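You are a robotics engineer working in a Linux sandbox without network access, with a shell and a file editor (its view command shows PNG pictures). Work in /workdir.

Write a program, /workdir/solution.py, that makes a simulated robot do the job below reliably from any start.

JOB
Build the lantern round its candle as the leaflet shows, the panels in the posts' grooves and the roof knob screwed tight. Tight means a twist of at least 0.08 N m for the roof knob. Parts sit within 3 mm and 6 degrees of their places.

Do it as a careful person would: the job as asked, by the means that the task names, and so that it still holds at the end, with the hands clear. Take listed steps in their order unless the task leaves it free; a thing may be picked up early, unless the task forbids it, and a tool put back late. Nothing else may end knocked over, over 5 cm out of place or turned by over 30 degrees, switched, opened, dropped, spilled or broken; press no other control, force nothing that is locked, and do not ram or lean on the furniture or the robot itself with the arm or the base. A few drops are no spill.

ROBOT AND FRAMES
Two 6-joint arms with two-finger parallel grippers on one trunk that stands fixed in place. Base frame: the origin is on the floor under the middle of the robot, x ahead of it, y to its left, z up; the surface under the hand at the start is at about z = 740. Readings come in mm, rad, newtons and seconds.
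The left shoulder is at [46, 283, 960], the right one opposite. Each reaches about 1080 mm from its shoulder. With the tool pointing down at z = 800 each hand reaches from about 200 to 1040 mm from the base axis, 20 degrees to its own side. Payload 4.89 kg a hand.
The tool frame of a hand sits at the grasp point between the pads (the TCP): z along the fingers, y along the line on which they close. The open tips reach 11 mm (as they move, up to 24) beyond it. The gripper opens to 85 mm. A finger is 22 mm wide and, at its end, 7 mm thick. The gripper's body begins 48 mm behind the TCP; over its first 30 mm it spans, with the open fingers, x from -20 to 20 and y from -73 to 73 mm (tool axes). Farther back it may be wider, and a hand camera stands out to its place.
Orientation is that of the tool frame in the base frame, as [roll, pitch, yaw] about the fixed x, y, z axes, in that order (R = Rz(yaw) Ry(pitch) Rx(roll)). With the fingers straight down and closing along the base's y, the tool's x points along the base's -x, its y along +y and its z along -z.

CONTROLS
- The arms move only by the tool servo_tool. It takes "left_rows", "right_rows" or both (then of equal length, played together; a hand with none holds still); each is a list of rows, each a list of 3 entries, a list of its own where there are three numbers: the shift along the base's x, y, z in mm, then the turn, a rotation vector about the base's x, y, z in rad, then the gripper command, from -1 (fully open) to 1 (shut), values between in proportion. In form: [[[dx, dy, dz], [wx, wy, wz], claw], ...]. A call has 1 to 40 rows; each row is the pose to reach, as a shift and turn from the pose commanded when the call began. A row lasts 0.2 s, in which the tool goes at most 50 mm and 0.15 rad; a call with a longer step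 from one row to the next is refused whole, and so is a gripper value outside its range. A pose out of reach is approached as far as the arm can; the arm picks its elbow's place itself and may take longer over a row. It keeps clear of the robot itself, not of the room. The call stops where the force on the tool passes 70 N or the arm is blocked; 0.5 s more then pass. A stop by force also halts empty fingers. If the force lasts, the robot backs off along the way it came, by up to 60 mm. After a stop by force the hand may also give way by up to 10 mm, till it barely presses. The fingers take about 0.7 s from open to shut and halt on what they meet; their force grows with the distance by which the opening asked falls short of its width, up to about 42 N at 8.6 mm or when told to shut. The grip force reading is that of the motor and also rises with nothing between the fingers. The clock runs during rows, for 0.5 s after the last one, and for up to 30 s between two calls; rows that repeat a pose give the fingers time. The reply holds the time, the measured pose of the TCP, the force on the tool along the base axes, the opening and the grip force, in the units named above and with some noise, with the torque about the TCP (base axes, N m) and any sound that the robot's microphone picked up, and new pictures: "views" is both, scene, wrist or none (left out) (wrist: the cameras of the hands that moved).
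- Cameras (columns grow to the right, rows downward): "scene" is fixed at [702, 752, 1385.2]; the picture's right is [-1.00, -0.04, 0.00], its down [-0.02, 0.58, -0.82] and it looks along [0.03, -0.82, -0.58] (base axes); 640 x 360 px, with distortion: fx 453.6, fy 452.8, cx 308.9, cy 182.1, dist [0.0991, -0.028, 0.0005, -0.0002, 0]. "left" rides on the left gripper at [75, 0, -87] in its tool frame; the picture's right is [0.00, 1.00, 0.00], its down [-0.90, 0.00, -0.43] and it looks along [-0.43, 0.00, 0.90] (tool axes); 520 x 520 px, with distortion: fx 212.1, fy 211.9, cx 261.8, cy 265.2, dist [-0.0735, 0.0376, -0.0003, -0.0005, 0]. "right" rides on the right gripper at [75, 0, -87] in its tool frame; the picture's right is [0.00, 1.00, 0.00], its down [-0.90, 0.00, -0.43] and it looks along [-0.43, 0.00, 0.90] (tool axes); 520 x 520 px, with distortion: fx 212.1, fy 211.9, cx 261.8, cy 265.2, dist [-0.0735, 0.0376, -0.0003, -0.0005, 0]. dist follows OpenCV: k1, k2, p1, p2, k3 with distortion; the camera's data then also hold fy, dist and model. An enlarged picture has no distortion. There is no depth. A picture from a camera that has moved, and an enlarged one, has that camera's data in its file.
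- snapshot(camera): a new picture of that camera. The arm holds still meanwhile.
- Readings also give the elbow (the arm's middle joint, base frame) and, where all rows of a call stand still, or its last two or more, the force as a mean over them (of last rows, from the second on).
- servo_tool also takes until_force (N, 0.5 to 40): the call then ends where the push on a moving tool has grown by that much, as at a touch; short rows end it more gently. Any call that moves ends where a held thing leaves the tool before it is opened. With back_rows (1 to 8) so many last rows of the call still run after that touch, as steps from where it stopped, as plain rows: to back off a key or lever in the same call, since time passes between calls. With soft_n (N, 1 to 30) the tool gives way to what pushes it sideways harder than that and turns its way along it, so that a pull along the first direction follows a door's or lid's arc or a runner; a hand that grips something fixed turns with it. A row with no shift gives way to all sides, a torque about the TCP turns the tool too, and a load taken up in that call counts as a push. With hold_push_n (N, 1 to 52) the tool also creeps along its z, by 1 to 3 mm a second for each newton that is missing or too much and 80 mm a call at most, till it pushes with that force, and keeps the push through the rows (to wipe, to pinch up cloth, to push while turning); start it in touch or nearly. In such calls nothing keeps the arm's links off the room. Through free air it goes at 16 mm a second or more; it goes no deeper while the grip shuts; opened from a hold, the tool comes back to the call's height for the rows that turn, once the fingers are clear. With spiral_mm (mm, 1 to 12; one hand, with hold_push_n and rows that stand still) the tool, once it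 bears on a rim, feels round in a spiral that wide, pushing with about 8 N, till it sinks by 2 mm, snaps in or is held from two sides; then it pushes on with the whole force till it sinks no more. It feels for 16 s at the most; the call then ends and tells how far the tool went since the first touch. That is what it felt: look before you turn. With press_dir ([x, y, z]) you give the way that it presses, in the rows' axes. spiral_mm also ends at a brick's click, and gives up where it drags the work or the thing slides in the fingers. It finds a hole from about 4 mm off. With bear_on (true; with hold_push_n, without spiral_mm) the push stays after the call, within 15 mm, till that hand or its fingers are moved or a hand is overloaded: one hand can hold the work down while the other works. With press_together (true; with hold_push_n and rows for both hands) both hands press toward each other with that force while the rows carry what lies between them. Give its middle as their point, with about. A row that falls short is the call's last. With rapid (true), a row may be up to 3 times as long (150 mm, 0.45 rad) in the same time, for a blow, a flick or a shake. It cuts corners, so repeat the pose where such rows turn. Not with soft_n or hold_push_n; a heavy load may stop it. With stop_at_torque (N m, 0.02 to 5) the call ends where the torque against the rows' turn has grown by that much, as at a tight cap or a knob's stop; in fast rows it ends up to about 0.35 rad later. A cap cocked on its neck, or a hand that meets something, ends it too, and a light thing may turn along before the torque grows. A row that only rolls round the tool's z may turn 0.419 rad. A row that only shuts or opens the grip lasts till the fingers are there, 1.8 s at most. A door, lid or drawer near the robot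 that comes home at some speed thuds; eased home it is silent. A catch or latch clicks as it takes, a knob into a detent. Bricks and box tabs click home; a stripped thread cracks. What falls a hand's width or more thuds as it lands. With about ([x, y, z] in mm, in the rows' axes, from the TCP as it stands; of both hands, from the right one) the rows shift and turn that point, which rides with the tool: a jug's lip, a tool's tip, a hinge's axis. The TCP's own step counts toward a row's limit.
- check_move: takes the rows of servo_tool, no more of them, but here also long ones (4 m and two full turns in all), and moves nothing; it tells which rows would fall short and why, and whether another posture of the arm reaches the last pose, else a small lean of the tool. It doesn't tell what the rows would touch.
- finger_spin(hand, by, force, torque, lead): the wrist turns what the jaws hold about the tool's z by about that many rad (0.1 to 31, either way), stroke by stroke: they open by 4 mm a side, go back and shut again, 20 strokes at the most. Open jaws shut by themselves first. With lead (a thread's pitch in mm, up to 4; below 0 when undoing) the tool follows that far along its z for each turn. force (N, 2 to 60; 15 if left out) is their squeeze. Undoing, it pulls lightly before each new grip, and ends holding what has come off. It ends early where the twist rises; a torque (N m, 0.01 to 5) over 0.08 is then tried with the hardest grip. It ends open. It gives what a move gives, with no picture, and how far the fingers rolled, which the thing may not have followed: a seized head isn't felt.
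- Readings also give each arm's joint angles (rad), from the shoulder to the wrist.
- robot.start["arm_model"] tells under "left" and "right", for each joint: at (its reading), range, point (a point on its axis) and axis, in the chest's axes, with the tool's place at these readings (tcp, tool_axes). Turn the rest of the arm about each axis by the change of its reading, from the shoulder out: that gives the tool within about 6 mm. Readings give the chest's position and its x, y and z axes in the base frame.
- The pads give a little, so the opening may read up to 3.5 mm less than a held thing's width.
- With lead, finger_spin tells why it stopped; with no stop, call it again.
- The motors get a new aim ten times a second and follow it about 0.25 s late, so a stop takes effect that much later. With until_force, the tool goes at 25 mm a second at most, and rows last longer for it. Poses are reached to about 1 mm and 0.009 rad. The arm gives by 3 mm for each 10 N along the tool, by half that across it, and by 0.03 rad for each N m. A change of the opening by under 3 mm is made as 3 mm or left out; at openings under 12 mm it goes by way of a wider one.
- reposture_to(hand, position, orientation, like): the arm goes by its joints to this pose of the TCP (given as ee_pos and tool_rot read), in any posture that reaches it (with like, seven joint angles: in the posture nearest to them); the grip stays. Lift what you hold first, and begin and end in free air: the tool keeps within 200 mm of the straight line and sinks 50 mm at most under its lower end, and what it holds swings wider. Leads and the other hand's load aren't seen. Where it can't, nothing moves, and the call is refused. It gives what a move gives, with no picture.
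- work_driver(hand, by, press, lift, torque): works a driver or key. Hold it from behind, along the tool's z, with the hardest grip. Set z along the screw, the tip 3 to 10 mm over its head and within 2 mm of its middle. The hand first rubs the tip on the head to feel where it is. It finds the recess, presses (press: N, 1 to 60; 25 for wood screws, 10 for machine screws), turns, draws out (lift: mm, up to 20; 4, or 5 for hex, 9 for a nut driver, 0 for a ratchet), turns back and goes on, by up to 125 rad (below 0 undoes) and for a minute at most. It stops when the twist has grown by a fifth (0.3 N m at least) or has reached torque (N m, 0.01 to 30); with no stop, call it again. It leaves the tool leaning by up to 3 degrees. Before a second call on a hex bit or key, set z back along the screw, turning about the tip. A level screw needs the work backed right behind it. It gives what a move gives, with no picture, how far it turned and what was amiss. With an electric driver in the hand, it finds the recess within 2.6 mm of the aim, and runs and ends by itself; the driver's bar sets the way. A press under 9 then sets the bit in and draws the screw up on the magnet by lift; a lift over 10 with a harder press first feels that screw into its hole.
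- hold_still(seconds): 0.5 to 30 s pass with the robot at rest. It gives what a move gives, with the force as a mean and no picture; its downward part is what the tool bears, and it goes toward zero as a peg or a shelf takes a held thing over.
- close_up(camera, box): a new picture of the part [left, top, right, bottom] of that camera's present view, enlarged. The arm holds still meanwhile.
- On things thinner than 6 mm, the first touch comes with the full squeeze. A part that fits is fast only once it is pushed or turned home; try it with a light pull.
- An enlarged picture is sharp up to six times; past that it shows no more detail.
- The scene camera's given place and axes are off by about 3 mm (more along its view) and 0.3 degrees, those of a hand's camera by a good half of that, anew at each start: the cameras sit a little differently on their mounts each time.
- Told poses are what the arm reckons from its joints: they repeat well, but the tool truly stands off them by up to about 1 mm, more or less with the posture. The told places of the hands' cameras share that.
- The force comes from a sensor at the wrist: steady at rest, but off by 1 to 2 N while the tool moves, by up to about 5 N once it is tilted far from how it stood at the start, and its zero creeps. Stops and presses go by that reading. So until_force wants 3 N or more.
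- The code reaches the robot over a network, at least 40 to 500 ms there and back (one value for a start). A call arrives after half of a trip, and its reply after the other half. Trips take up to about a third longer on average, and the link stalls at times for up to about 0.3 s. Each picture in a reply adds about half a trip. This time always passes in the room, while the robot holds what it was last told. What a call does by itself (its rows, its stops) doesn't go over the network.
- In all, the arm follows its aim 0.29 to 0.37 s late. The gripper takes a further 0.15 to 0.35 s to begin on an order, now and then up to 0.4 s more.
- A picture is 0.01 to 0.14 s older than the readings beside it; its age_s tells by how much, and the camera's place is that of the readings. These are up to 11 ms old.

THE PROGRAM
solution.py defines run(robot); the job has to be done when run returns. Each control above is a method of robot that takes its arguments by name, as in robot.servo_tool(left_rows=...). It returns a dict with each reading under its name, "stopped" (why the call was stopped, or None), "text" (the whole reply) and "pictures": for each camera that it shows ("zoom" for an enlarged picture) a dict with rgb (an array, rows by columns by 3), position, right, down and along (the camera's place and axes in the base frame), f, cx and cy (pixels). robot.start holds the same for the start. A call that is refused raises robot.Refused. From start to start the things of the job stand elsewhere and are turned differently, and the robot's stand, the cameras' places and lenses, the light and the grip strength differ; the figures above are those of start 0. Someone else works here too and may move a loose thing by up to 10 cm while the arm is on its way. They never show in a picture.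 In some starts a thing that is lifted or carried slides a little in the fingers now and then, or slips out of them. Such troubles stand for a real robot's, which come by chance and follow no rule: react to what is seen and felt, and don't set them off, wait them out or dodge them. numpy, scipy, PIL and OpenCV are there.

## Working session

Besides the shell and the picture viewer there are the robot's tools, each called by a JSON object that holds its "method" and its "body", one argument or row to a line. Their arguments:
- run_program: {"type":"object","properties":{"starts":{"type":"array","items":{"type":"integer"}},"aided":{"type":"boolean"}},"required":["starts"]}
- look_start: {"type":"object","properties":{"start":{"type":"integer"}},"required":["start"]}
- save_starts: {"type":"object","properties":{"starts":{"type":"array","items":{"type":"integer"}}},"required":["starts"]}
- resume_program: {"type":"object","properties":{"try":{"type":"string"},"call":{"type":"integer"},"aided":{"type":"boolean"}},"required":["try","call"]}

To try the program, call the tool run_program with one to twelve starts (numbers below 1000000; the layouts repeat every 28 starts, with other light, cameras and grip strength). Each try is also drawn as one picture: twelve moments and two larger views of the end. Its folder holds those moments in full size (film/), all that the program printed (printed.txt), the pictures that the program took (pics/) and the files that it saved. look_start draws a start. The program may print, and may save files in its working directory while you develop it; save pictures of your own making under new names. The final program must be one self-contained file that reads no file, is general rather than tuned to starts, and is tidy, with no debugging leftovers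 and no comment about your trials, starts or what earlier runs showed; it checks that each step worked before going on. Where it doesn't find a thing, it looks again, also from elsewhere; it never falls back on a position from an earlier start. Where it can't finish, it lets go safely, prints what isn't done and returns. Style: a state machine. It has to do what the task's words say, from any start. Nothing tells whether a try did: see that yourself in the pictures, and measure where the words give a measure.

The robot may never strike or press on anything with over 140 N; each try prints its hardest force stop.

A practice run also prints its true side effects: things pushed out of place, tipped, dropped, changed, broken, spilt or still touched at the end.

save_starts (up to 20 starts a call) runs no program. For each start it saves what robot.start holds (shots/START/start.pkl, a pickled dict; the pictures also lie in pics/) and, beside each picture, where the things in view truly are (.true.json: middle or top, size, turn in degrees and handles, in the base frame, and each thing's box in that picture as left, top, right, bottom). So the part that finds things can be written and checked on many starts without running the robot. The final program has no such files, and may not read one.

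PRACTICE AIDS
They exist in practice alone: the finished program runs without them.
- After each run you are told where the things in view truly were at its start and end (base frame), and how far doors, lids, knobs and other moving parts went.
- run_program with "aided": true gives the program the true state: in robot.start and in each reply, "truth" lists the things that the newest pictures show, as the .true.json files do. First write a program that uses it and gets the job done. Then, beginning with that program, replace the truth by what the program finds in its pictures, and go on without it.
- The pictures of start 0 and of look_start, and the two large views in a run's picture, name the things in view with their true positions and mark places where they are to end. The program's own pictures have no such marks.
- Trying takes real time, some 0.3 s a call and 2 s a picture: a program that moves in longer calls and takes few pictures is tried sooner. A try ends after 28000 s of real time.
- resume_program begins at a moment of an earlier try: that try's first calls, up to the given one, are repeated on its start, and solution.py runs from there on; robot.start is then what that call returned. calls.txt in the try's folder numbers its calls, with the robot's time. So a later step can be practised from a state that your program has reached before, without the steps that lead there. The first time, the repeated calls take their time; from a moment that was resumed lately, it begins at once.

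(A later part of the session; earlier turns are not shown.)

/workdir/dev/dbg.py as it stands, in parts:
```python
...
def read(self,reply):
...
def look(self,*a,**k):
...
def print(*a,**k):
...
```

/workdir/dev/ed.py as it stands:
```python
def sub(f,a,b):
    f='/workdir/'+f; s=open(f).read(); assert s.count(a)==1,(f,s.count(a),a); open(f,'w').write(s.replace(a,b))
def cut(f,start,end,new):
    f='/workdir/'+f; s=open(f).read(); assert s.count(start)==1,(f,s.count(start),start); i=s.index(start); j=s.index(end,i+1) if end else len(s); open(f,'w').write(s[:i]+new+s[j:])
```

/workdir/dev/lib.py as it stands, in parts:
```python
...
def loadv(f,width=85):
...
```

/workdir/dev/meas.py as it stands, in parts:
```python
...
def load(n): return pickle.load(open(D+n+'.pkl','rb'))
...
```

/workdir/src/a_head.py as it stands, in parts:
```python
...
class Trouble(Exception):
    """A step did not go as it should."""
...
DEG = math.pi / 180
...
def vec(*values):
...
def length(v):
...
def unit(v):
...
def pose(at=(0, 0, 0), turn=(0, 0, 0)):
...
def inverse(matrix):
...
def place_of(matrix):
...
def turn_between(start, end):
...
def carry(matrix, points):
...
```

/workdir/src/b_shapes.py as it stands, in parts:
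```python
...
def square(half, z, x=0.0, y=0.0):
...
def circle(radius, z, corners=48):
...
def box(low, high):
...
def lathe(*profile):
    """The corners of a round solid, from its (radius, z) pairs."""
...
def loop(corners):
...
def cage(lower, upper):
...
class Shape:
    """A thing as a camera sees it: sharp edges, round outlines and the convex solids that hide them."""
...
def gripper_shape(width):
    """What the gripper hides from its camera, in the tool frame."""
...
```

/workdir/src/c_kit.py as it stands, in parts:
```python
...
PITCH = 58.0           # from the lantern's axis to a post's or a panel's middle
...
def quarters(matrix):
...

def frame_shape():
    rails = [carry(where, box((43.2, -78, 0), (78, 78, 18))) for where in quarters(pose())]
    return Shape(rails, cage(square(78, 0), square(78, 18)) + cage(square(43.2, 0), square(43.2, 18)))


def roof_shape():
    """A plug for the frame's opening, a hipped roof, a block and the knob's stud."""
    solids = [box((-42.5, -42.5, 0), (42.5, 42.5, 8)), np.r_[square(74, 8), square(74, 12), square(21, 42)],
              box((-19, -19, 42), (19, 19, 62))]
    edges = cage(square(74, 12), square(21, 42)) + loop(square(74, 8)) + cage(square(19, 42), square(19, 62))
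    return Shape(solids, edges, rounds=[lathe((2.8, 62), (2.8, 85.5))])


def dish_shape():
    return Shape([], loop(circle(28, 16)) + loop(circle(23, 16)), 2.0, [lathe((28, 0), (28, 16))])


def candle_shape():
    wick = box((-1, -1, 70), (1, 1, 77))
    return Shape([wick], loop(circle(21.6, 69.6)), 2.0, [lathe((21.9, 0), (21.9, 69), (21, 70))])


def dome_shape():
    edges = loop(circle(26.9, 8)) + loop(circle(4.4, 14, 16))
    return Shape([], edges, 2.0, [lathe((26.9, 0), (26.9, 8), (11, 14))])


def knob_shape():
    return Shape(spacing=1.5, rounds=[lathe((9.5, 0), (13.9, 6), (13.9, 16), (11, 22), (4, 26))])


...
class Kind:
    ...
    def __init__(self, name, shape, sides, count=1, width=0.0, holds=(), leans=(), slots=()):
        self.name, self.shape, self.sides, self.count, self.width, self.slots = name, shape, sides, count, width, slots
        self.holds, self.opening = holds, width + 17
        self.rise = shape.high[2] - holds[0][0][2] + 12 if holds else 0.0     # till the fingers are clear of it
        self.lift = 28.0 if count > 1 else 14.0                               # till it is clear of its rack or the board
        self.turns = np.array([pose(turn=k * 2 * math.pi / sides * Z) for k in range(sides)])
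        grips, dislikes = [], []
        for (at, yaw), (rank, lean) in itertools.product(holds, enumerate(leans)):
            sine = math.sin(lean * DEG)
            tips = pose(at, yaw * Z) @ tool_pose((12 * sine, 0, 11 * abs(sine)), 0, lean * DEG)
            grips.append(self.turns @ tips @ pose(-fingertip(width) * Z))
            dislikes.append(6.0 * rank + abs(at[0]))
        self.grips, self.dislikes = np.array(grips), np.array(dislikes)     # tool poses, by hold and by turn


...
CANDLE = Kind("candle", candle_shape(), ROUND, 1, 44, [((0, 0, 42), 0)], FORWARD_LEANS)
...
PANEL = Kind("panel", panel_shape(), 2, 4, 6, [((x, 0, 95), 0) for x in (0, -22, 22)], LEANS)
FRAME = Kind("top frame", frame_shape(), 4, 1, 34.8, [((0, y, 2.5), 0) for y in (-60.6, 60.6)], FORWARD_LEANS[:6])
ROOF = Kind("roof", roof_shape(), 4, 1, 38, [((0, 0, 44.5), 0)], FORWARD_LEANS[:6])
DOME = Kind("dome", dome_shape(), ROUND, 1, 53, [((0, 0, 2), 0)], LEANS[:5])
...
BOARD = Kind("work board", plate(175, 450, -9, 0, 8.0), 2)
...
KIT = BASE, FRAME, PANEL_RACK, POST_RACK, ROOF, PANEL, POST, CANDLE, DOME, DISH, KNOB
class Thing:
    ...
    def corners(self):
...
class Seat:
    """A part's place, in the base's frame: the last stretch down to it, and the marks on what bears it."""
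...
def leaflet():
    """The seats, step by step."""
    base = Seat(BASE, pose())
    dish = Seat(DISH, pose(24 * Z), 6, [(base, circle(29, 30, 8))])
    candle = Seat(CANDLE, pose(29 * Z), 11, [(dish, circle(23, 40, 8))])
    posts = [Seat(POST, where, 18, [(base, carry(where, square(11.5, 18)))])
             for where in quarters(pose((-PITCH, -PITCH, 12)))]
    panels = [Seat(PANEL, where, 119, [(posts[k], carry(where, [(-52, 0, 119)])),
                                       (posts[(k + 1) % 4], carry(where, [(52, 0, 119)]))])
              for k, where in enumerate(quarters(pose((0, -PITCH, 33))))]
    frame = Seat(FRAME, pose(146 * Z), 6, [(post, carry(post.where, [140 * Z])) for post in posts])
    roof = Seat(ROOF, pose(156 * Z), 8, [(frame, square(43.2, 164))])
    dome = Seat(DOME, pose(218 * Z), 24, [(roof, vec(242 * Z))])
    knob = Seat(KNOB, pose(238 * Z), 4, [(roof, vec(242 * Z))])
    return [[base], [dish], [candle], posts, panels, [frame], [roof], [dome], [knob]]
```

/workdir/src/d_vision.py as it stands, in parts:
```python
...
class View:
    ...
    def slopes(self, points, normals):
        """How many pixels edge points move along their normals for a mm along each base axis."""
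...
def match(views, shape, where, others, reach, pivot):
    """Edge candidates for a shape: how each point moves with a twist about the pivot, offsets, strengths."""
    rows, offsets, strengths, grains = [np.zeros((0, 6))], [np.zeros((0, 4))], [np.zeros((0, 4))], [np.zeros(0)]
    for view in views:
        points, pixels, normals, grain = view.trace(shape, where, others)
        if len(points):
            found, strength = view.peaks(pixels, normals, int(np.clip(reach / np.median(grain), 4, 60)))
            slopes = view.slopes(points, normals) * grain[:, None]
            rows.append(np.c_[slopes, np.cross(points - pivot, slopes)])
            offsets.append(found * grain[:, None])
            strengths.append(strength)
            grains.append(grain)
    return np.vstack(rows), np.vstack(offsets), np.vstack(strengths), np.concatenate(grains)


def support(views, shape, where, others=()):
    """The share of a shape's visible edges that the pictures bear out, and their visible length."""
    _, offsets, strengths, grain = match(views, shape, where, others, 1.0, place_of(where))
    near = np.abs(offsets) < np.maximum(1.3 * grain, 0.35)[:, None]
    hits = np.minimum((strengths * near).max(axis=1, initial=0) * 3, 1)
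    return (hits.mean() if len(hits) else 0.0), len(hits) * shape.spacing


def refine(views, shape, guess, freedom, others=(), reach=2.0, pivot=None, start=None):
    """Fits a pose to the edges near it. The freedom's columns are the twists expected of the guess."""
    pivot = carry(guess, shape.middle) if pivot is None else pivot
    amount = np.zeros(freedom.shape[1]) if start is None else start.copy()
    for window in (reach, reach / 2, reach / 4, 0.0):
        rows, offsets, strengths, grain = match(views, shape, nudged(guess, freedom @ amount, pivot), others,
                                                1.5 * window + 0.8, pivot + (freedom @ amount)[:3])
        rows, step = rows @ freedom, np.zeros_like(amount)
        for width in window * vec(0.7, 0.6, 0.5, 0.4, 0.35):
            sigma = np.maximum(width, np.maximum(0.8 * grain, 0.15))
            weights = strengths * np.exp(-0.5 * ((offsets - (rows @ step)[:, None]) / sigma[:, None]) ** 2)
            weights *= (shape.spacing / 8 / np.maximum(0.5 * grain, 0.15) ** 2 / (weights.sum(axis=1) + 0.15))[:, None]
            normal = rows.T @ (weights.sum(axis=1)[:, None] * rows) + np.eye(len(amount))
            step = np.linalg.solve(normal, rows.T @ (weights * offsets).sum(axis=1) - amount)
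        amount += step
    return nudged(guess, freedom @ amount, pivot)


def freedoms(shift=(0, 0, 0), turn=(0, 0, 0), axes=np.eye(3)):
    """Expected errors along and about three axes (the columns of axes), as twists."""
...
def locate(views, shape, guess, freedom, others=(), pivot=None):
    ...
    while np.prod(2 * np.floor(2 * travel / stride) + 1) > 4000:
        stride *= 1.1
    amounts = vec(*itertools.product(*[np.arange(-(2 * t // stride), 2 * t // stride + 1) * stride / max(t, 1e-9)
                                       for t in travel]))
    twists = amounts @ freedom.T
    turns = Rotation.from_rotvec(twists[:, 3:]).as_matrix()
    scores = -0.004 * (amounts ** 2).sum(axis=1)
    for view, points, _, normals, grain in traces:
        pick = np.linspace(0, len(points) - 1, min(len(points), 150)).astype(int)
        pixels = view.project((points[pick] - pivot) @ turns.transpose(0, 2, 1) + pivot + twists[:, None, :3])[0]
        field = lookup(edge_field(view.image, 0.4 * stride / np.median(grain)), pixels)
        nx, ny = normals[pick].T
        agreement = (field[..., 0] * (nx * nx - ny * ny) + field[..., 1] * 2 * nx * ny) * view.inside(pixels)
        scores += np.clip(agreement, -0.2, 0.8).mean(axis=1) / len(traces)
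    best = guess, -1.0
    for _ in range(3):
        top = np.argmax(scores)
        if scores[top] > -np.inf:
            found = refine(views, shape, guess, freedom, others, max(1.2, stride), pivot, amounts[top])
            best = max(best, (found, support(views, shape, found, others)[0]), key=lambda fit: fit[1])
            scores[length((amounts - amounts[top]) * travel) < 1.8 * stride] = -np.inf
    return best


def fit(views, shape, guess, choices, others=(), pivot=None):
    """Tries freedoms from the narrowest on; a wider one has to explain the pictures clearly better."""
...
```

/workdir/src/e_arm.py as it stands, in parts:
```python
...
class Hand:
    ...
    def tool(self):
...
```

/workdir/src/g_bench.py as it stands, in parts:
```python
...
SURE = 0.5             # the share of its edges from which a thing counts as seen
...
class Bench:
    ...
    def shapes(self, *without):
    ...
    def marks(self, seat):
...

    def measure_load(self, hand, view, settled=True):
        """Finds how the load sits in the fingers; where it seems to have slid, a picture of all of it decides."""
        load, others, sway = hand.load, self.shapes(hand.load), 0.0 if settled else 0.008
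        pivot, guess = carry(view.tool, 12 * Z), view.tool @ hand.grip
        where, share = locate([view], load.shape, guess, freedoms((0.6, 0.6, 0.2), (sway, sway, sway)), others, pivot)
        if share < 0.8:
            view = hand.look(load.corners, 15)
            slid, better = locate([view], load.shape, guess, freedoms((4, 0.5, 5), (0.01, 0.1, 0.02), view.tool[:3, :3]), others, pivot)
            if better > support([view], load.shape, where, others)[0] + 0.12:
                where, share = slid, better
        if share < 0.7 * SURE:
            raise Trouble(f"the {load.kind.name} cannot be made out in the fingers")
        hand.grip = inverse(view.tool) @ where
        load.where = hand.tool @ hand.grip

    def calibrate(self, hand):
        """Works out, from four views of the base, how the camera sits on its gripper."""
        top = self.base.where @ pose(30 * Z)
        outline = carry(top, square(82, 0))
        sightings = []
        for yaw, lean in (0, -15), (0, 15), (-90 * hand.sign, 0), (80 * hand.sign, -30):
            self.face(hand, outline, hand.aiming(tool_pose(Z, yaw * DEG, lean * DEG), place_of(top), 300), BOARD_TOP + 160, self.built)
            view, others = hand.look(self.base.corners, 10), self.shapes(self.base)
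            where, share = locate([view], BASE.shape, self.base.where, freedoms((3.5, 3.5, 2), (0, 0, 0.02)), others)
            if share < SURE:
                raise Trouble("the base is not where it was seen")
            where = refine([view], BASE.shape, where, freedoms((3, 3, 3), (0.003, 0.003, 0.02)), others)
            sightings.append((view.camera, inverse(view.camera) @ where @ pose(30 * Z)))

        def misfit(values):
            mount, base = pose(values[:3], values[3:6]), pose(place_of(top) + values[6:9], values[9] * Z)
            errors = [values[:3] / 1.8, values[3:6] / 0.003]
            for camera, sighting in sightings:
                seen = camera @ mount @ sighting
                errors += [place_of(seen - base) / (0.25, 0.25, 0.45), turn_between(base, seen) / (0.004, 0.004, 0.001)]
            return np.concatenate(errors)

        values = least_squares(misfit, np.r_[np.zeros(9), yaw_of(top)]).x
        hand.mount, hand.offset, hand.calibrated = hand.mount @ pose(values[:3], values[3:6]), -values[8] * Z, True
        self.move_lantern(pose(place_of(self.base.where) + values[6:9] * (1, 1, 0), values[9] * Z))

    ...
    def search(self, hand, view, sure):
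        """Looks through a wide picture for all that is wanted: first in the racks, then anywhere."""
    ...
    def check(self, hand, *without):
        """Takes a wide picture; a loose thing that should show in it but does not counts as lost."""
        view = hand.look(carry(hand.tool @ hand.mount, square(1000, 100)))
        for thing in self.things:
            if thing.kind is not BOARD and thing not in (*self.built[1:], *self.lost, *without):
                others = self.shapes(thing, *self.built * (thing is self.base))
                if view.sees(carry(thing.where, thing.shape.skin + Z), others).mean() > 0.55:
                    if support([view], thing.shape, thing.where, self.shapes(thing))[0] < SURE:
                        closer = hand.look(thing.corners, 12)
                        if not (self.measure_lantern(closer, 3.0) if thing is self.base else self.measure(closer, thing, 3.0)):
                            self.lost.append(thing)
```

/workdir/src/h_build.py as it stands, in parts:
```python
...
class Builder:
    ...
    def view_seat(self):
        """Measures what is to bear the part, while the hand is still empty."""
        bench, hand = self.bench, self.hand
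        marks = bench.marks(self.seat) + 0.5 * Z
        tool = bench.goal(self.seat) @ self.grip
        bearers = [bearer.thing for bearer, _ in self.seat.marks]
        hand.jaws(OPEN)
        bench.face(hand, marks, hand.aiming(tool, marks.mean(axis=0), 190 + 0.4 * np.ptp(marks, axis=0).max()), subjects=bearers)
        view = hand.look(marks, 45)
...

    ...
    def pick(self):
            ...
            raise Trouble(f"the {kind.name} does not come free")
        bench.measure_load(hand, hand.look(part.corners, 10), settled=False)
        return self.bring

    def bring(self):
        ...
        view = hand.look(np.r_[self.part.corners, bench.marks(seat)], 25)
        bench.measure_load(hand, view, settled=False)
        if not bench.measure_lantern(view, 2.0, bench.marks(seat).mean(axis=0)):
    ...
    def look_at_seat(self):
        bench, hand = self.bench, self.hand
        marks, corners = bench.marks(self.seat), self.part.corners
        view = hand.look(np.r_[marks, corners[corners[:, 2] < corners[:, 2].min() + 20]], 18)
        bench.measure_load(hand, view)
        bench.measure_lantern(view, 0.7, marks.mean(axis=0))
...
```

```bash
cd /workdir/dev; python3 - <<'E'
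from ed import *
cut('src/c_kit.py','def frame_shape','def candle_shape','''def frame_shape():
    rails = [carry(where, box((44.3, -78, 0), (78, 78, 18))) for where in quarters(pose())]
    return Shape(rails, cage(square(78, 0), square(78, 18)) + cage(square(44.3, 1), square(44.3, 18)))


def roof_shape():
    """A plug for the frame's opening, a hipped roof, a block and the knob's stud."""
    solids = [box((-43, -43, 0), (43, 43, 8)), np.r_[square(75, 8), square(74, 12), square(22, 43.2)],
              box((-19, -19, 43), (19, 19, 61.2))]
    edges = cage(square(74, 12), square(22, 43.2)) + loop(square(75, 8)) + cage(square(19, 43.2), square(19, 61.2))
    return Shape(solids, edges, rounds=[lathe((2.8, 62), (2.8, 85.5))])


def dish_shape():
    return Shape([], loop(circle(28, 17)) + loop(circle(23.75, 17)), 2.0, [lathe((26.8, 0), (28, 1.3), (28, 17))])


''')
cut('src/c_kit.py','def dome_shape','def knob_shape','''def dome_shape():
    edges = loop(circle(27.05, 8.4)) + loop(circle(4.55, 14, 16))
    return Shape([], edges, 2.0, [lathe((26, 0), (27.05, 1), (27.05, 8.4), (11, 14))])


''')
sub('src/c_kit.py','1, 34.8, [((0, y, 2.5), 0) for y in (-60.6, 60.6)]','1, 33.7, [((0, y, 2.5), 0) for y in (-61.15, 61.15)]')
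sub('src/c_kit.py','[((0, 0, 44.5), 0)]','[((0, 0, 45.5), 0)]')
sub('src/c_kit.py','candle = Seat(CANDLE, pose(29 * Z), 11, [(dish, circle(23, 40, 8))])','candle = Seat(CANDLE, pose(29.5 * Z), 11.5, [(dish, circle(23.75, 41, 8))])')
cut('src/c_kit.py','    panels = [Seat(PANEL','    frame = Seat','''    panels = [Seat(PANEL, where, 122, [(posts[k], carry(where, [(-52, 0, 122)])),
                                       (posts[(k + 1) % 4], carry(where, [(52, 0, 122)]))])
              for k, where in enumerate(quarters(pose((0, -PITCH, 30))))]
''')
sub('src/c_kit.py','square(43.2, 164)','square(44.3, 164)')
sub('src/c_kit.py','dislikes.append(6.0 * rank + abs(at[0]))','dislikes.append(300 / (shape.high[2] - at[2]) ** 1.2 * rank + 4.0 * rank + abs(at[0]))')
cut('src/d_vision.py','def support(','def refine','''def importance(rows):
    """Weights for edge points, given how they move with a twist: one counts more if it tells what no other does."""
    rows = rows * (1, 1, 1, 0.02, 0.02, 0.02)
    leverage = (rows * np.linalg.solve(rows.T @ rows + 0.3 * np.eye(6), rows.T).T).sum(axis=1)
    return 0.4 / max(len(rows), 1) + 0.6 * leverage / max(leverage.sum(), 1e-9)


def support(views, shape, where, others=()):
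    """The share of a shape's visible edges that the pictures bear out."""
    rows, offsets, strengths, grain = match(views, shape, where, others, 1.0, carry(where, shape.middle))
    near = np.abs(offsets) < np.maximum(1.3 * grain, 0.35)[:, None]
    return importance(rows) @ np.minimum((strengths * near).max(axis=1, initial=0) * 3, 1)


''')
sub('src/d_vision.py','''        pick = np.linspace(0, len(points) - 1, min(len(points), 150)).astype(int)
''','''        slopes = view.slopes(points, normals) * grain[:, None]
        weights = importance(np.c_[slopes, np.cross(points - pivot, slopes)])
        pick = np.searchsorted(weights.cumsum(), np.linspace(0.002, 0.998, 150) * weights.sum())
''')
sub('src/d_vision.py','support(views, shape, found, others)[0])','support(views, shape, found, others))')
sub('src/g_bench.py','self.shapes(thing))[0] < SURE','self.shapes(thing)) < SURE')
cut('src/g_bench.py','    def measure_load','    def calibrate','''    def measure_load(self, hand, view, sway=0.004):
        """Finds how the load sits in the fingers: as it was, slid down, or swung round."""
        guess = view.tool @ hand.grip
        across = unit(view.tool[:3, 1] * (1, 1, 0))
        axes = np.c_[np.cross(across, Z), across, Z]
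        choices = [freedoms((0.5, 0.5, 0.3), (sway, sway, sway), axes), freedoms((0.7, 0.4, 4), (0.003, 0.015, 0.01), axes),
                   freedoms((3, 0.4, 6), (0.003, 0.1, 0.01), axes)]
        where, share = fit([view], hand.load.shape, guess, choices, self.shapes(hand.load), carry(view.tool, 12 * Z))
        if share < 0.7 * SURE:
            raise Trouble(f"the {hand.load.kind.name} cannot be made out in the fingers")
        hand.grip = inverse(view.tool) @ where
        hand.load.where = hand.tool @ hand.grip

''')
sub('src/h_build.py','hand.look(part.corners, 10), settled=False)','hand.look(part.corners, 10), 0.008)')
sub('src/h_build.py','bench.measure_load(hand, view, settled=False)','bench.measure_load(hand, view)')
sub('src/h_build.py','''        marks, corners = bench.marks(self.seat), self.part.corners
        view = hand.look(np.r_[marks, corners[corners[:, 2] < corners[:, 2].min() + 20]], 18)
''','''        marks = bench.marks(self.seat)
        view = hand.look(np.r_[marks + 12 * X, marks - 12 * X, marks + 12 * Y, marks - 12 * Y, self.part.corners], 6)
''')
E
cat > t8.py <<'E'
from lib import *
import re
KINDS={k.name:k for k in KIT+(BOARD,)}
_loc=locate; REC=[]
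def locate(*a):
    r=_loc(*a); REC.append(r); return r
class H: pass
for run in sys.argv[1:]:
    L=open(f'../runs/{run}/log.txt').read().split('\n'); seq=[]; st=None
    for i,l in enumerate(L):
        if l.startswith('['): st=l.split()[-1]
        if l.startswith('===='): name=l.split()[1].replace('top','top frame')
        m=re.match(r'    v(\d+) (\S+) \S+ n(\d)',l)
        if m and st in('pick','bring') and m[3]=='6' and (not seq or seq[-1][1]!=st):
            tr=next((x for x in L[i:i+12] if 'TRUE '+name in x and not '836.0' in x),'')
            seq.append((int(m[1]),st,name,tr))
    for (n0,s0,nm,t0),(n1,s1,nm1,t1) in zip(seq,seq[1:]):
        if (s0,s1)!=('pick','bring'): continue
        def get(n):
            d=pickle.load(open(f'../runs/{run}/v{n:03d}.pkl','rb')); v=loadv(f'../runs/{run}/v{n:03d}.pkl')
            b=Bench.__new__(Bench); b.things=[Thing(KINDS[k],w) for k,w in d[6]]
            h=H(); h.load=min((t for t in b.things if t.kind.name==nm),key=lambda t:length(carry(t.where,t.shape.high[2]*Z)-place_of(v.tool))); h.tool=v.tool
            v.blockers=[(gripper_shape(round(d[5])),v.tool)]
            return v,b,h
        out=[]
        for n,t in (n0,t0),(n1,t1):
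            v,b,h=get(n)
            h.grip=inverse(v.tool)@h.load.where if n==n0 else grip
            g=v.tool@h.grip; REC.clear(); tt=time.time(); b.measure_load(h,v,0.008 if n==n0 else 0.004); grip=h.grip; w=h.load.where
            c=re.search(r'\[(.*?)\]',t); c=vec(*eval(c[1])) if c else vec(0,0,0)
            out.append(f"v{n} "+'/'.join(f'{s:.2f}' for _,s in REC)+f" d{(carry(w,h.load.shape.middle)-carry(g,h.load.shape.middle)).round(1)} r{length(turn_between(g,w))/DEG:.1f} err{(carry(w,h.load.shape.middle)-c).round(1)}")
        print(f'{nm[:6]:6s}',' | '.join(out))
E
python3 t8.py 017_start0 017_start31 017_start36 017_start34
```

```text
dish   v37  d[-0.8 -0.3 -0.1] r0.2 err[-0.4 -1.2 -0.1] | v39  d[ 0.1 -0.  -0.1] r0.1 err[-0.5 -1.2 -0. ]
candle v55  d[-0.1  0.1  0. ] r0.2 err[ 0.1 -1.2  0.6] | v56  d[-0.2  0.  -0. ] r0.4 err[-0.4 -0.3  0.5]
post   v63  d[-0.1 -0.2  0. ] r0.1 err[ 0.6 -1.1 -0.2] | v64  d[-0.2 -0.2 -3.1] r0.5 err[-0.6 -0.7 -0.2]
dish   v42  d[-0.5  0.6 -0.5] r0.1 err[ 0.1  0.5 -0.2] | v44  d[ 0.  -0.  -0.1] r0.1 err[0.5 1.1 0.1]
candle v53  d[-0.1 -0.1  0.1] r0.2 err[ 0.1 -0.2  0.7] | v54  d[ 0.  0. -0.] r0.0 err[-0.4  0.1 -0.1]
post   v61  d[ 0.2 -0.1 -0. ] r0.2 err[ 0.4  0.  -0.5] | v62  d[-0.   0.7  0.2] r0.7 err[-0.9  0.4 -0.5]
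post   v69  d[ 0.3 -0.   0. ] r0.2 err[0.4 0.6 0.1] | v70  d[ 0.  -0.  -0.1] r0.0 err[-0.8 -1.1 -0.5]
post   v77  d[ 0.2  0.1 -0.3] r0.1 err[-0.5  0.6 -0.1] | v78  d[-0.1 -0.  -0. ] r0.1 err[-0.2  0.6 -0.3]
post   v85  d[ 0.2 -0.3 -0.2] r0.1 err[ 0.1  0.  -0.4] | v86  d[-0.3  0.   0.1] r0.2 err[-0.6  0.2 -0.3]
panel  v93  d[-0.   0.1 -0. ] r0.1 err[-0.8  0.6  0.7] | v94  d[-0.2 -0.1  0.1] r0.3 err[-0.7  0.   0.5]
panel  v102  d[ 0.3 -0.  -0. ] r0.1 err[-0.8  0.8  0.1] | v103  d[-0.9 -0.1 -0.2] r0.2 err[-1.8  0.3  3.8]
panel  v111  d[-0.  -0.1 -0.1] r0.1 err[-1.2  0.5 -0.3] | v112  d[-0.1  0.1 -0. ] r0.1 err[ 0.1  0.9 -0.1]
panel  v120  d[-0.1  0.1 -0.1] r0.1 err[-0.4  0.5 -0.5] | v121  d[-0.5  0.7 -6.3] r1.5 err[-1.7  0.8 -4. ]
top fr v129  d[-0.3 -1.  -0.1] r0.2 err[-1.1  0.4  0.1] | v131  d[ 0.  -0.  -0.1] r0.1 err[-1.3 -0.1 -0.4]
roof   v140  d[-0.1 -0.1  0. ] r0.9 err[ 0.7  0.4 -0.2] | v141  d[ 0.1 -0.  -0. ] r0.3 err[0.1 0.6 0.2]
dome   v148  d[-0.2 -0.1 -0.2] r0.5 err[0.3 0.7 0.2] | v161  d[ 0.1 -0.1 -0.5] r0.2 err[-0.   1.2 -0.3]
knob   v168  d[-0.6  0.5  1. ] r10.7 err[0.6 0.8 1.3] | v169  d[ 0.   0.1 -0.2] r0.0 err[0.4 0.8 1. ]
dish   v39  d[-0.8  0.  -0.1] r0.2 err[0.2 0.5 0.2] | v41  d[ 0.1 -0.  -0.1] r0.1 err[0.4 1.2 0.3]
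candle v50  d[ -0.9  -0.3 -13.2] r1.1 err[-0.1  0.4  0.3] | v52  d[ 0.2  0.  -3.9] r0.1 err[0.  1.2 0.8]
post   v61  d[-0.1  0.   0.2] r0.1 err[ 0.5  1.3 -0.2] | v62  d[-0.   0.   0.1] r0.2 err[ 0.6  0.5 -0.1]
post   v69  d[ 0.2 -0.  -0.1] r0.1 err[-0.1  1.5  0.2] | v70  d[-0.   0.4  0.2] r0.1 err[-0.6  2.1 -0.3]
post   v79  d[ 0.3 -0.2 -0.3] r0.1 err[ 0.1  1.3 -0. ] | v80  d[-0.3  0.   0.2] r0.2 err[-0.7  1.9 -0.3]
post   v87  d[ 0.1  0.  -0.2] r0.1 err[-0.1  1.2 -0.9] | v88  d[-0.2  0.  -0. ] r0.2 err[-116.3    2.9   33.2]
panel  v96  d[-0.1  0.1  0. ] r0.1 err[-0.9  1.3  0.2] | v97  d[-0.2 -0.4 -0. ] r0.2 err[-0.4  1.3  0.2]
panel  v105  d[-1.   0.3  0. ] r1.4 err[-1.7  1.4  0.5] | v106  d[-0.1 -0.3 -0.1] r0.1 err[-0.3  3.2 -0.3]
panel  v114  d[-0.1  0.5 -4.1] r0.4 err[-0.4  0.3 -4.4] | v115  d[-0.4 -0.1  0.3] r1.1 err[-1.9  1.3 -4.1]
panel  v126  d[ 0.1  0.9 -0. ] r0.8 err[-1.1 -0.5  0.4] | v127  d[-0.9 -1.8 -0.1] r0.7 err[-0.4  0.6  1.9]
top fr v135  d[ 0.1 -0.9 -0.3] r0.2 err[-0.5  1.6 -0.4] | v137  d[-0.  -0.1 -0.2] r0.1 err[ 0.2  0.8 -0.8]
roof   v146  d[-0.6  0.   0.1] r0.3 err[0.  0.4 0.3] | v147  d[ 0.7 -0.1 -0.2] r0.6 err[ 0.9  0.4 -0.1]
dome   v154  d[-0.2 -0.1 -0.1] r0.6 err[ 1.   0.6 -0. ] | v155  d[ 0.  -0.  -0.1] r0.0 err[0.9 0.1 0.5]
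knob   v162  d[-0.1 -0.2 -0.2] r0.0 err[ 1.4  0.1 -0.2] | v163  d[ 0.   0.1 -0.2] r0.0 err[ 0.8  1.5 -0.4]
dish   v36  d[-1.1 -0.1  0. ] r0.3 err[-0.1  0.1  0.7] | v38  d[-0.1 -0.   0. ] r0.0 err[-0.7  0.3  0.5]
```

```bash
cd /workdir; ls; ls src dev runs; wc -l src/*; cat dev/build.sh; cat src/a_head.py src/b_shapes.py
```

```text
__pycache__
dev
old
pics
runs
shots
solution.py
src
start0
tools_layouts.py
dev:
an6.py
build.sh
cal.py
dbg.py
dims.py
ed.py
kin.py
lib.py
m2.py
meas.py
mont.py
sim.py
stop_survey.py
t1.py
t2.py
t3.py
t4.py
t5.py
t6.py
t7.py
t8.py
x1.py
x2.py
x3.py
x4.py
x5.py
x6.py
x7.py
x_lib.py

runs:
002_start1
004_start12
005_start12
006_start0
007_start6
008_start6
009_start4
010_start1
011_start6
012_start6
013_start10
013_start13
013_start24
013_start25
013_start3
013_start37
013_start43
013_start5
014_start0
015_start0
016_start0
016_start29
016_start30
016_start32
016_start33
017_start0
017_start31
017_start34
017_start35
017_start36

src:
a_head.py
b_shapes.py
c_kit.py
d_vision.py
e_arm.py
f_ways.py
g_bench.py
h_build.py
  110 src/a_head.py
  134 src/b_shapes.py
  154 src/c_kit.py
  225 src/d_vision.py
  130 src/e_arm.py
  118 src/f_ways.py
  274 src/g_bench.py
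  237 src/h_build.py
 1382 total
#!/bin/bash
cd /workdir; cat src/[a-z]_*.py > solution.py; for f in "$@"; do cat dev/$f >> solution.py; done; python3 -m py_compile solution.py
"""Builds the lantern kit round its candle, as its leaflet shows.

The parts are found and measured by fitting their edges to the hand cameras' pictures. A state
machine takes them one by one, lines each up over its seat and lowers it by touch.
"""

import dataclasses
import functools
import itertools
import math

import cv2
import numpy as np
from scipy.optimize import least_squares, linear_sum_assignment
from scipy.sparse.csgraph import dijkstra
from scipy.spatial import ConvexHull
from scipy.spatial.transform import Rotation


class Trouble(Exception):
    """A step did not go as it should."""


# ---------------------------------------------------------------------------------------------
# Poses are 4 x 4 matrices in the base frame; lengths are in mm, angles in rad.
# ---------------------------------------------------------------------------------------------

X, Y, Z = np.eye(3)
DEG = math.pi / 180
QUARTER = math.pi / 2


def vec(*values):
    return np.array(values, float)


def length(v):
    return np.linalg.norm(v, axis=-1)


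def unit(v):
    return v / length(v)[..., None]


def pose(at=(0, 0, 0), turn=(0, 0, 0)):
    matrix = np.eye(4)
    matrix[:3, :3] = Rotation.from_rotvec(turn).as_matrix()
    matrix[:3, 3] = at
    return matrix


def inverse(matrix):
    return np.linalg.inv(matrix)


def place_of(matrix):
    return matrix[..., :3, 3].copy()


def turn_between(start, end):
    return Rotation.from_matrix(end[..., :3, :3] @ np.swapaxes(start[..., :3, :3], -1, -2)).as_rotvec()


def carry(matrix, points):
    return np.asarray(points, float) @ matrix[:3, :3].T + matrix[:3, 3]


def shifted(matrix, shift):
    moved = matrix.copy()
    moved[..., :3, 3] += shift
    return moved


def turned(matrix, turn, about):
    return pose(about, turn) @ pose(-np.asarray(about, float)) @ matrix


def tipped(matrix, turn):
    return turned(matrix, turn, place_of(matrix))


def between(start, end, shares):
    """Poses on the straight way from one pose to another."""
    poses = np.tile(start, (len(shares), 1, 1))
    poses[:, :3, :3] = Rotation.from_rotvec(np.outer(shares, turn_between(start, end))).as_matrix() @ start[:3, :3]
    return shifted(poses, np.outer(shares, place_of(end) - place_of(start)))


def yaw_of(matrix):
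    return math.atan2(matrix[1, 0] - matrix[0, 1], matrix[0, 0] + matrix[1, 1])


def tilt_of(matrix):
    return math.acos(np.clip(matrix[2, 2], -1, 1))


def wrap(angle, period=2 * math.pi):
    return (angle + period / 2) % period - period / 2


def planar_fit(points, targets):
    """The level shift and turn that brings points nearest to their targets."""
    a, b = ((p - p.mean(axis=0)) @ (1, 1j, 0) for p in (points, targets))
    return shifted(turned(np.eye(4), np.angle((b * a.conj()).sum()) * Z, points.mean(axis=0)),
                   (targets - points).mean(axis=0) * (1, 1, 0))


def tool_pose(at, yaw=0.0, lean=0.0):
    """Fingers down; the yaw turns them, the lean tips them away from the camera."""
    return pose(at, yaw * Z) @ pose(turn=(math.pi - lean) * Y)


# ---------------------------------------------------------------------------------------------
# Shapes
# ---------------------------------------------------------------------------------------------

def rectangle(half_x, half_y, z):
    return vec((half_x, half_y, z), (-half_x, half_y, z), (-half_x, -half_y, z), (half_x, -half_y, z))


def square(half, z, x=0.0, y=0.0):
    return rectangle(half, half, z) + (x, y, 0)


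def circle(radius, z, corners=48):
    angles = np.arange(corners) * 2 * math.pi / corners
    return np.c_[radius * np.cos(angles), radius * np.sin(angles), np.full(corners, float(z))]


def box(low, high):
    return vec(*itertools.product(*zip(low, high)))


def lathe(*profile):
    """The corners of a round solid, from its (radius, z) pairs."""
    return np.vstack([circle(radius, z) for radius, z in profile])


def loop(corners):
    return list(zip(corners, np.roll(corners, -1, axis=0)))


def cage(lower, upper):
    return loop(lower) + loop(upper) + list(zip(lower, upper))


def sample(segments, spacing):
    """Points along the segments, each with its segment's direction."""
    points, tangents = [np.zeros((0, 3))], [np.zeros((0, 3))]
    for a, b in segments:
        count = max(1, round(length(b - a) / spacing))
        points.append(a + (np.arange(count)[:, None] + 0.5) / count * (b - a))
        tangents.append(np.tile(unit(b - a), (count, 1)))
    return np.vstack(points), np.vstack(tangents)


class Shape:
    """A thing as a camera sees it: sharp edges, round outlines and the convex solids that hide them."""

    def __init__(self, solids=(), edges=(), spacing=3.0, rounds=()):
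        self.solids, self.edges, self.spacing, self.rounds = list(solids), list(edges), spacing, list(rounds)
        hulls = self.solids + [corners[::3] for corners in self.rounds]
        self.planes = [np.unique(ConvexHull(corners).equations.round(6), axis=0) for corners in hulls]
        self.corners = np.vstack(hulls)
        self.low, self.high = self.corners.min(axis=0), self.corners.max(axis=0)
        self.middle = (self.low + self.high) / 2
        self.points, self.tangents = sample(self.edges, spacing)
        skin = np.r_[self.corners, self.points]
        self.skin = skin[np.unique(skin // 12, axis=0, return_index=True)[1]]

    def outline(self, eye):
        """Edge points and directions for an eye given in the shape's own frame."""
        segments = []
        for corners in self.rounds:
            seen = Rotation.align_vectors([Z], [corners.mean(axis=0) - eye])[0].apply(corners - eye)
            segments += loop(corners[ConvexHull(seen[:, :2] / seen[:, 2:]).vertices])
        points, tangents = sample(segments, self.spacing)
        return np.r_[self.points, points], np.r_[self.tangents, tangents]

    def hides(self, eye, points, skin=0.4):
        """Which sight lines from the eye to the points pass through the shape (all in its frame)."""
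        hidden = np.zeros(len(points), bool)
        for planes in self.planes:
            start = planes[:, :3] @ eye + planes[:, 3] + skin
            slope = (points - eye) @ planes[:, :3].T
            slope[np.abs(slope) < 1e-9] = 1e-9
            crossing = -start / slope
            enter = np.where(slope < 0, crossing, 0).max(axis=1)
            leave = np.where(slope > 0, crossing, 1).min(axis=1)
            hidden |= np.maximum(enter, 0) < np.minimum(leave, 1)
        return hidden

    def gap(self, points, radii, enough):
        """How far balls (in the shape's frame) stay off it at the least; below zero they cut into it."""
        gaps = length(np.maximum(np.maximum(self.low - points, points - self.high), 0))
        near = gaps - radii < enough
        depths = np.min([(points[near] @ p[:, :3].T + p[:, 3]).max(axis=1) for p in self.planes], axis=0)
        gaps[near] = np.where(gaps[near] > 0, np.maximum(gaps[near], depths), depths)
        return gaps - radii


def merged(items):
    """One shape from several, each given with its pose."""
    def gathered(name):
        return [carry(where, piece) for shape, where in items for piece in getattr(shape, name)]

    return Shape(gathered("solids"), gathered("edges"), 3.0, gathered("rounds"))


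def in_sight(eye, points, blockers):
    seen = np.ones(len(points), bool)
    for shape, where in blockers:
        back = inverse(where)
        seen[seen] = ~shape.hides(carry(back, eye), carry(back, points[seen]), -0.3)
    return seen


def fingertip(width):
    """How far the fingertips reach beyond the TCP at this opening."""
    return math.sqrt(57.2 ** 2 - (width / 2 - 5.7) ** 2) - 32.9


@functools.lru_cache
def gripper_shape(width):
    """What the gripper hides from its camera, in the tool frame."""
    tip, half = fingertip(width), max(width, 0.0) / 2
    solids = [box((-30, -45, -130), (30, 45, -48))]
    for side in (vec(1, -1, 1), vec(1, 1, 1)):
        solids.append(side * box((-11, half, tip - 38), (11, half + 8, tip)))
        solids.append(side * box((-8, half, tip - 38), (8, half + 15, tip - 6)))
        solids.append(side * np.r_[box((-14, half, tip - 48), (14, half + 27, tip - 35)),
                                   box((-20, 5, -80), (20, 55 + half * 0.45, -55))])
    return Shape(solids)


def gripper_balls(width):
    """Balls (x, y, z, radius) that stand for the fingers, the body, the camera and the flange."""
    tip, half = fingertip(width), max(width, 0.0) / 2
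    finger = [(x, half + 4, tip - z, 4) for x in (-7, 0, 7) for z in (4, 11, 18, 26, 34)]
    finger += [(x, half + 11, tip - z, 4) for x in (-4, 4) for z in (11, 19, 27, 35)]
    finger += [(0, half + 14, tip - 48, 14), (0, 42 + half / 3, -72, 19), (0, 22, -70, 22)]
    body = [(0, 0, -70, 22), (0, 0, -105, 42), (0, 0, -150, 46), (0, 0, -195, 46), (0, 0, -242, 48),
            (-50, 0, -105, 30), (48, 0, -108, 16), (80, 0, -98, 29)]
    return np.r_[vec(*finger), vec(*finger) * (1, -1, 1, 1), vec(*body)]
```

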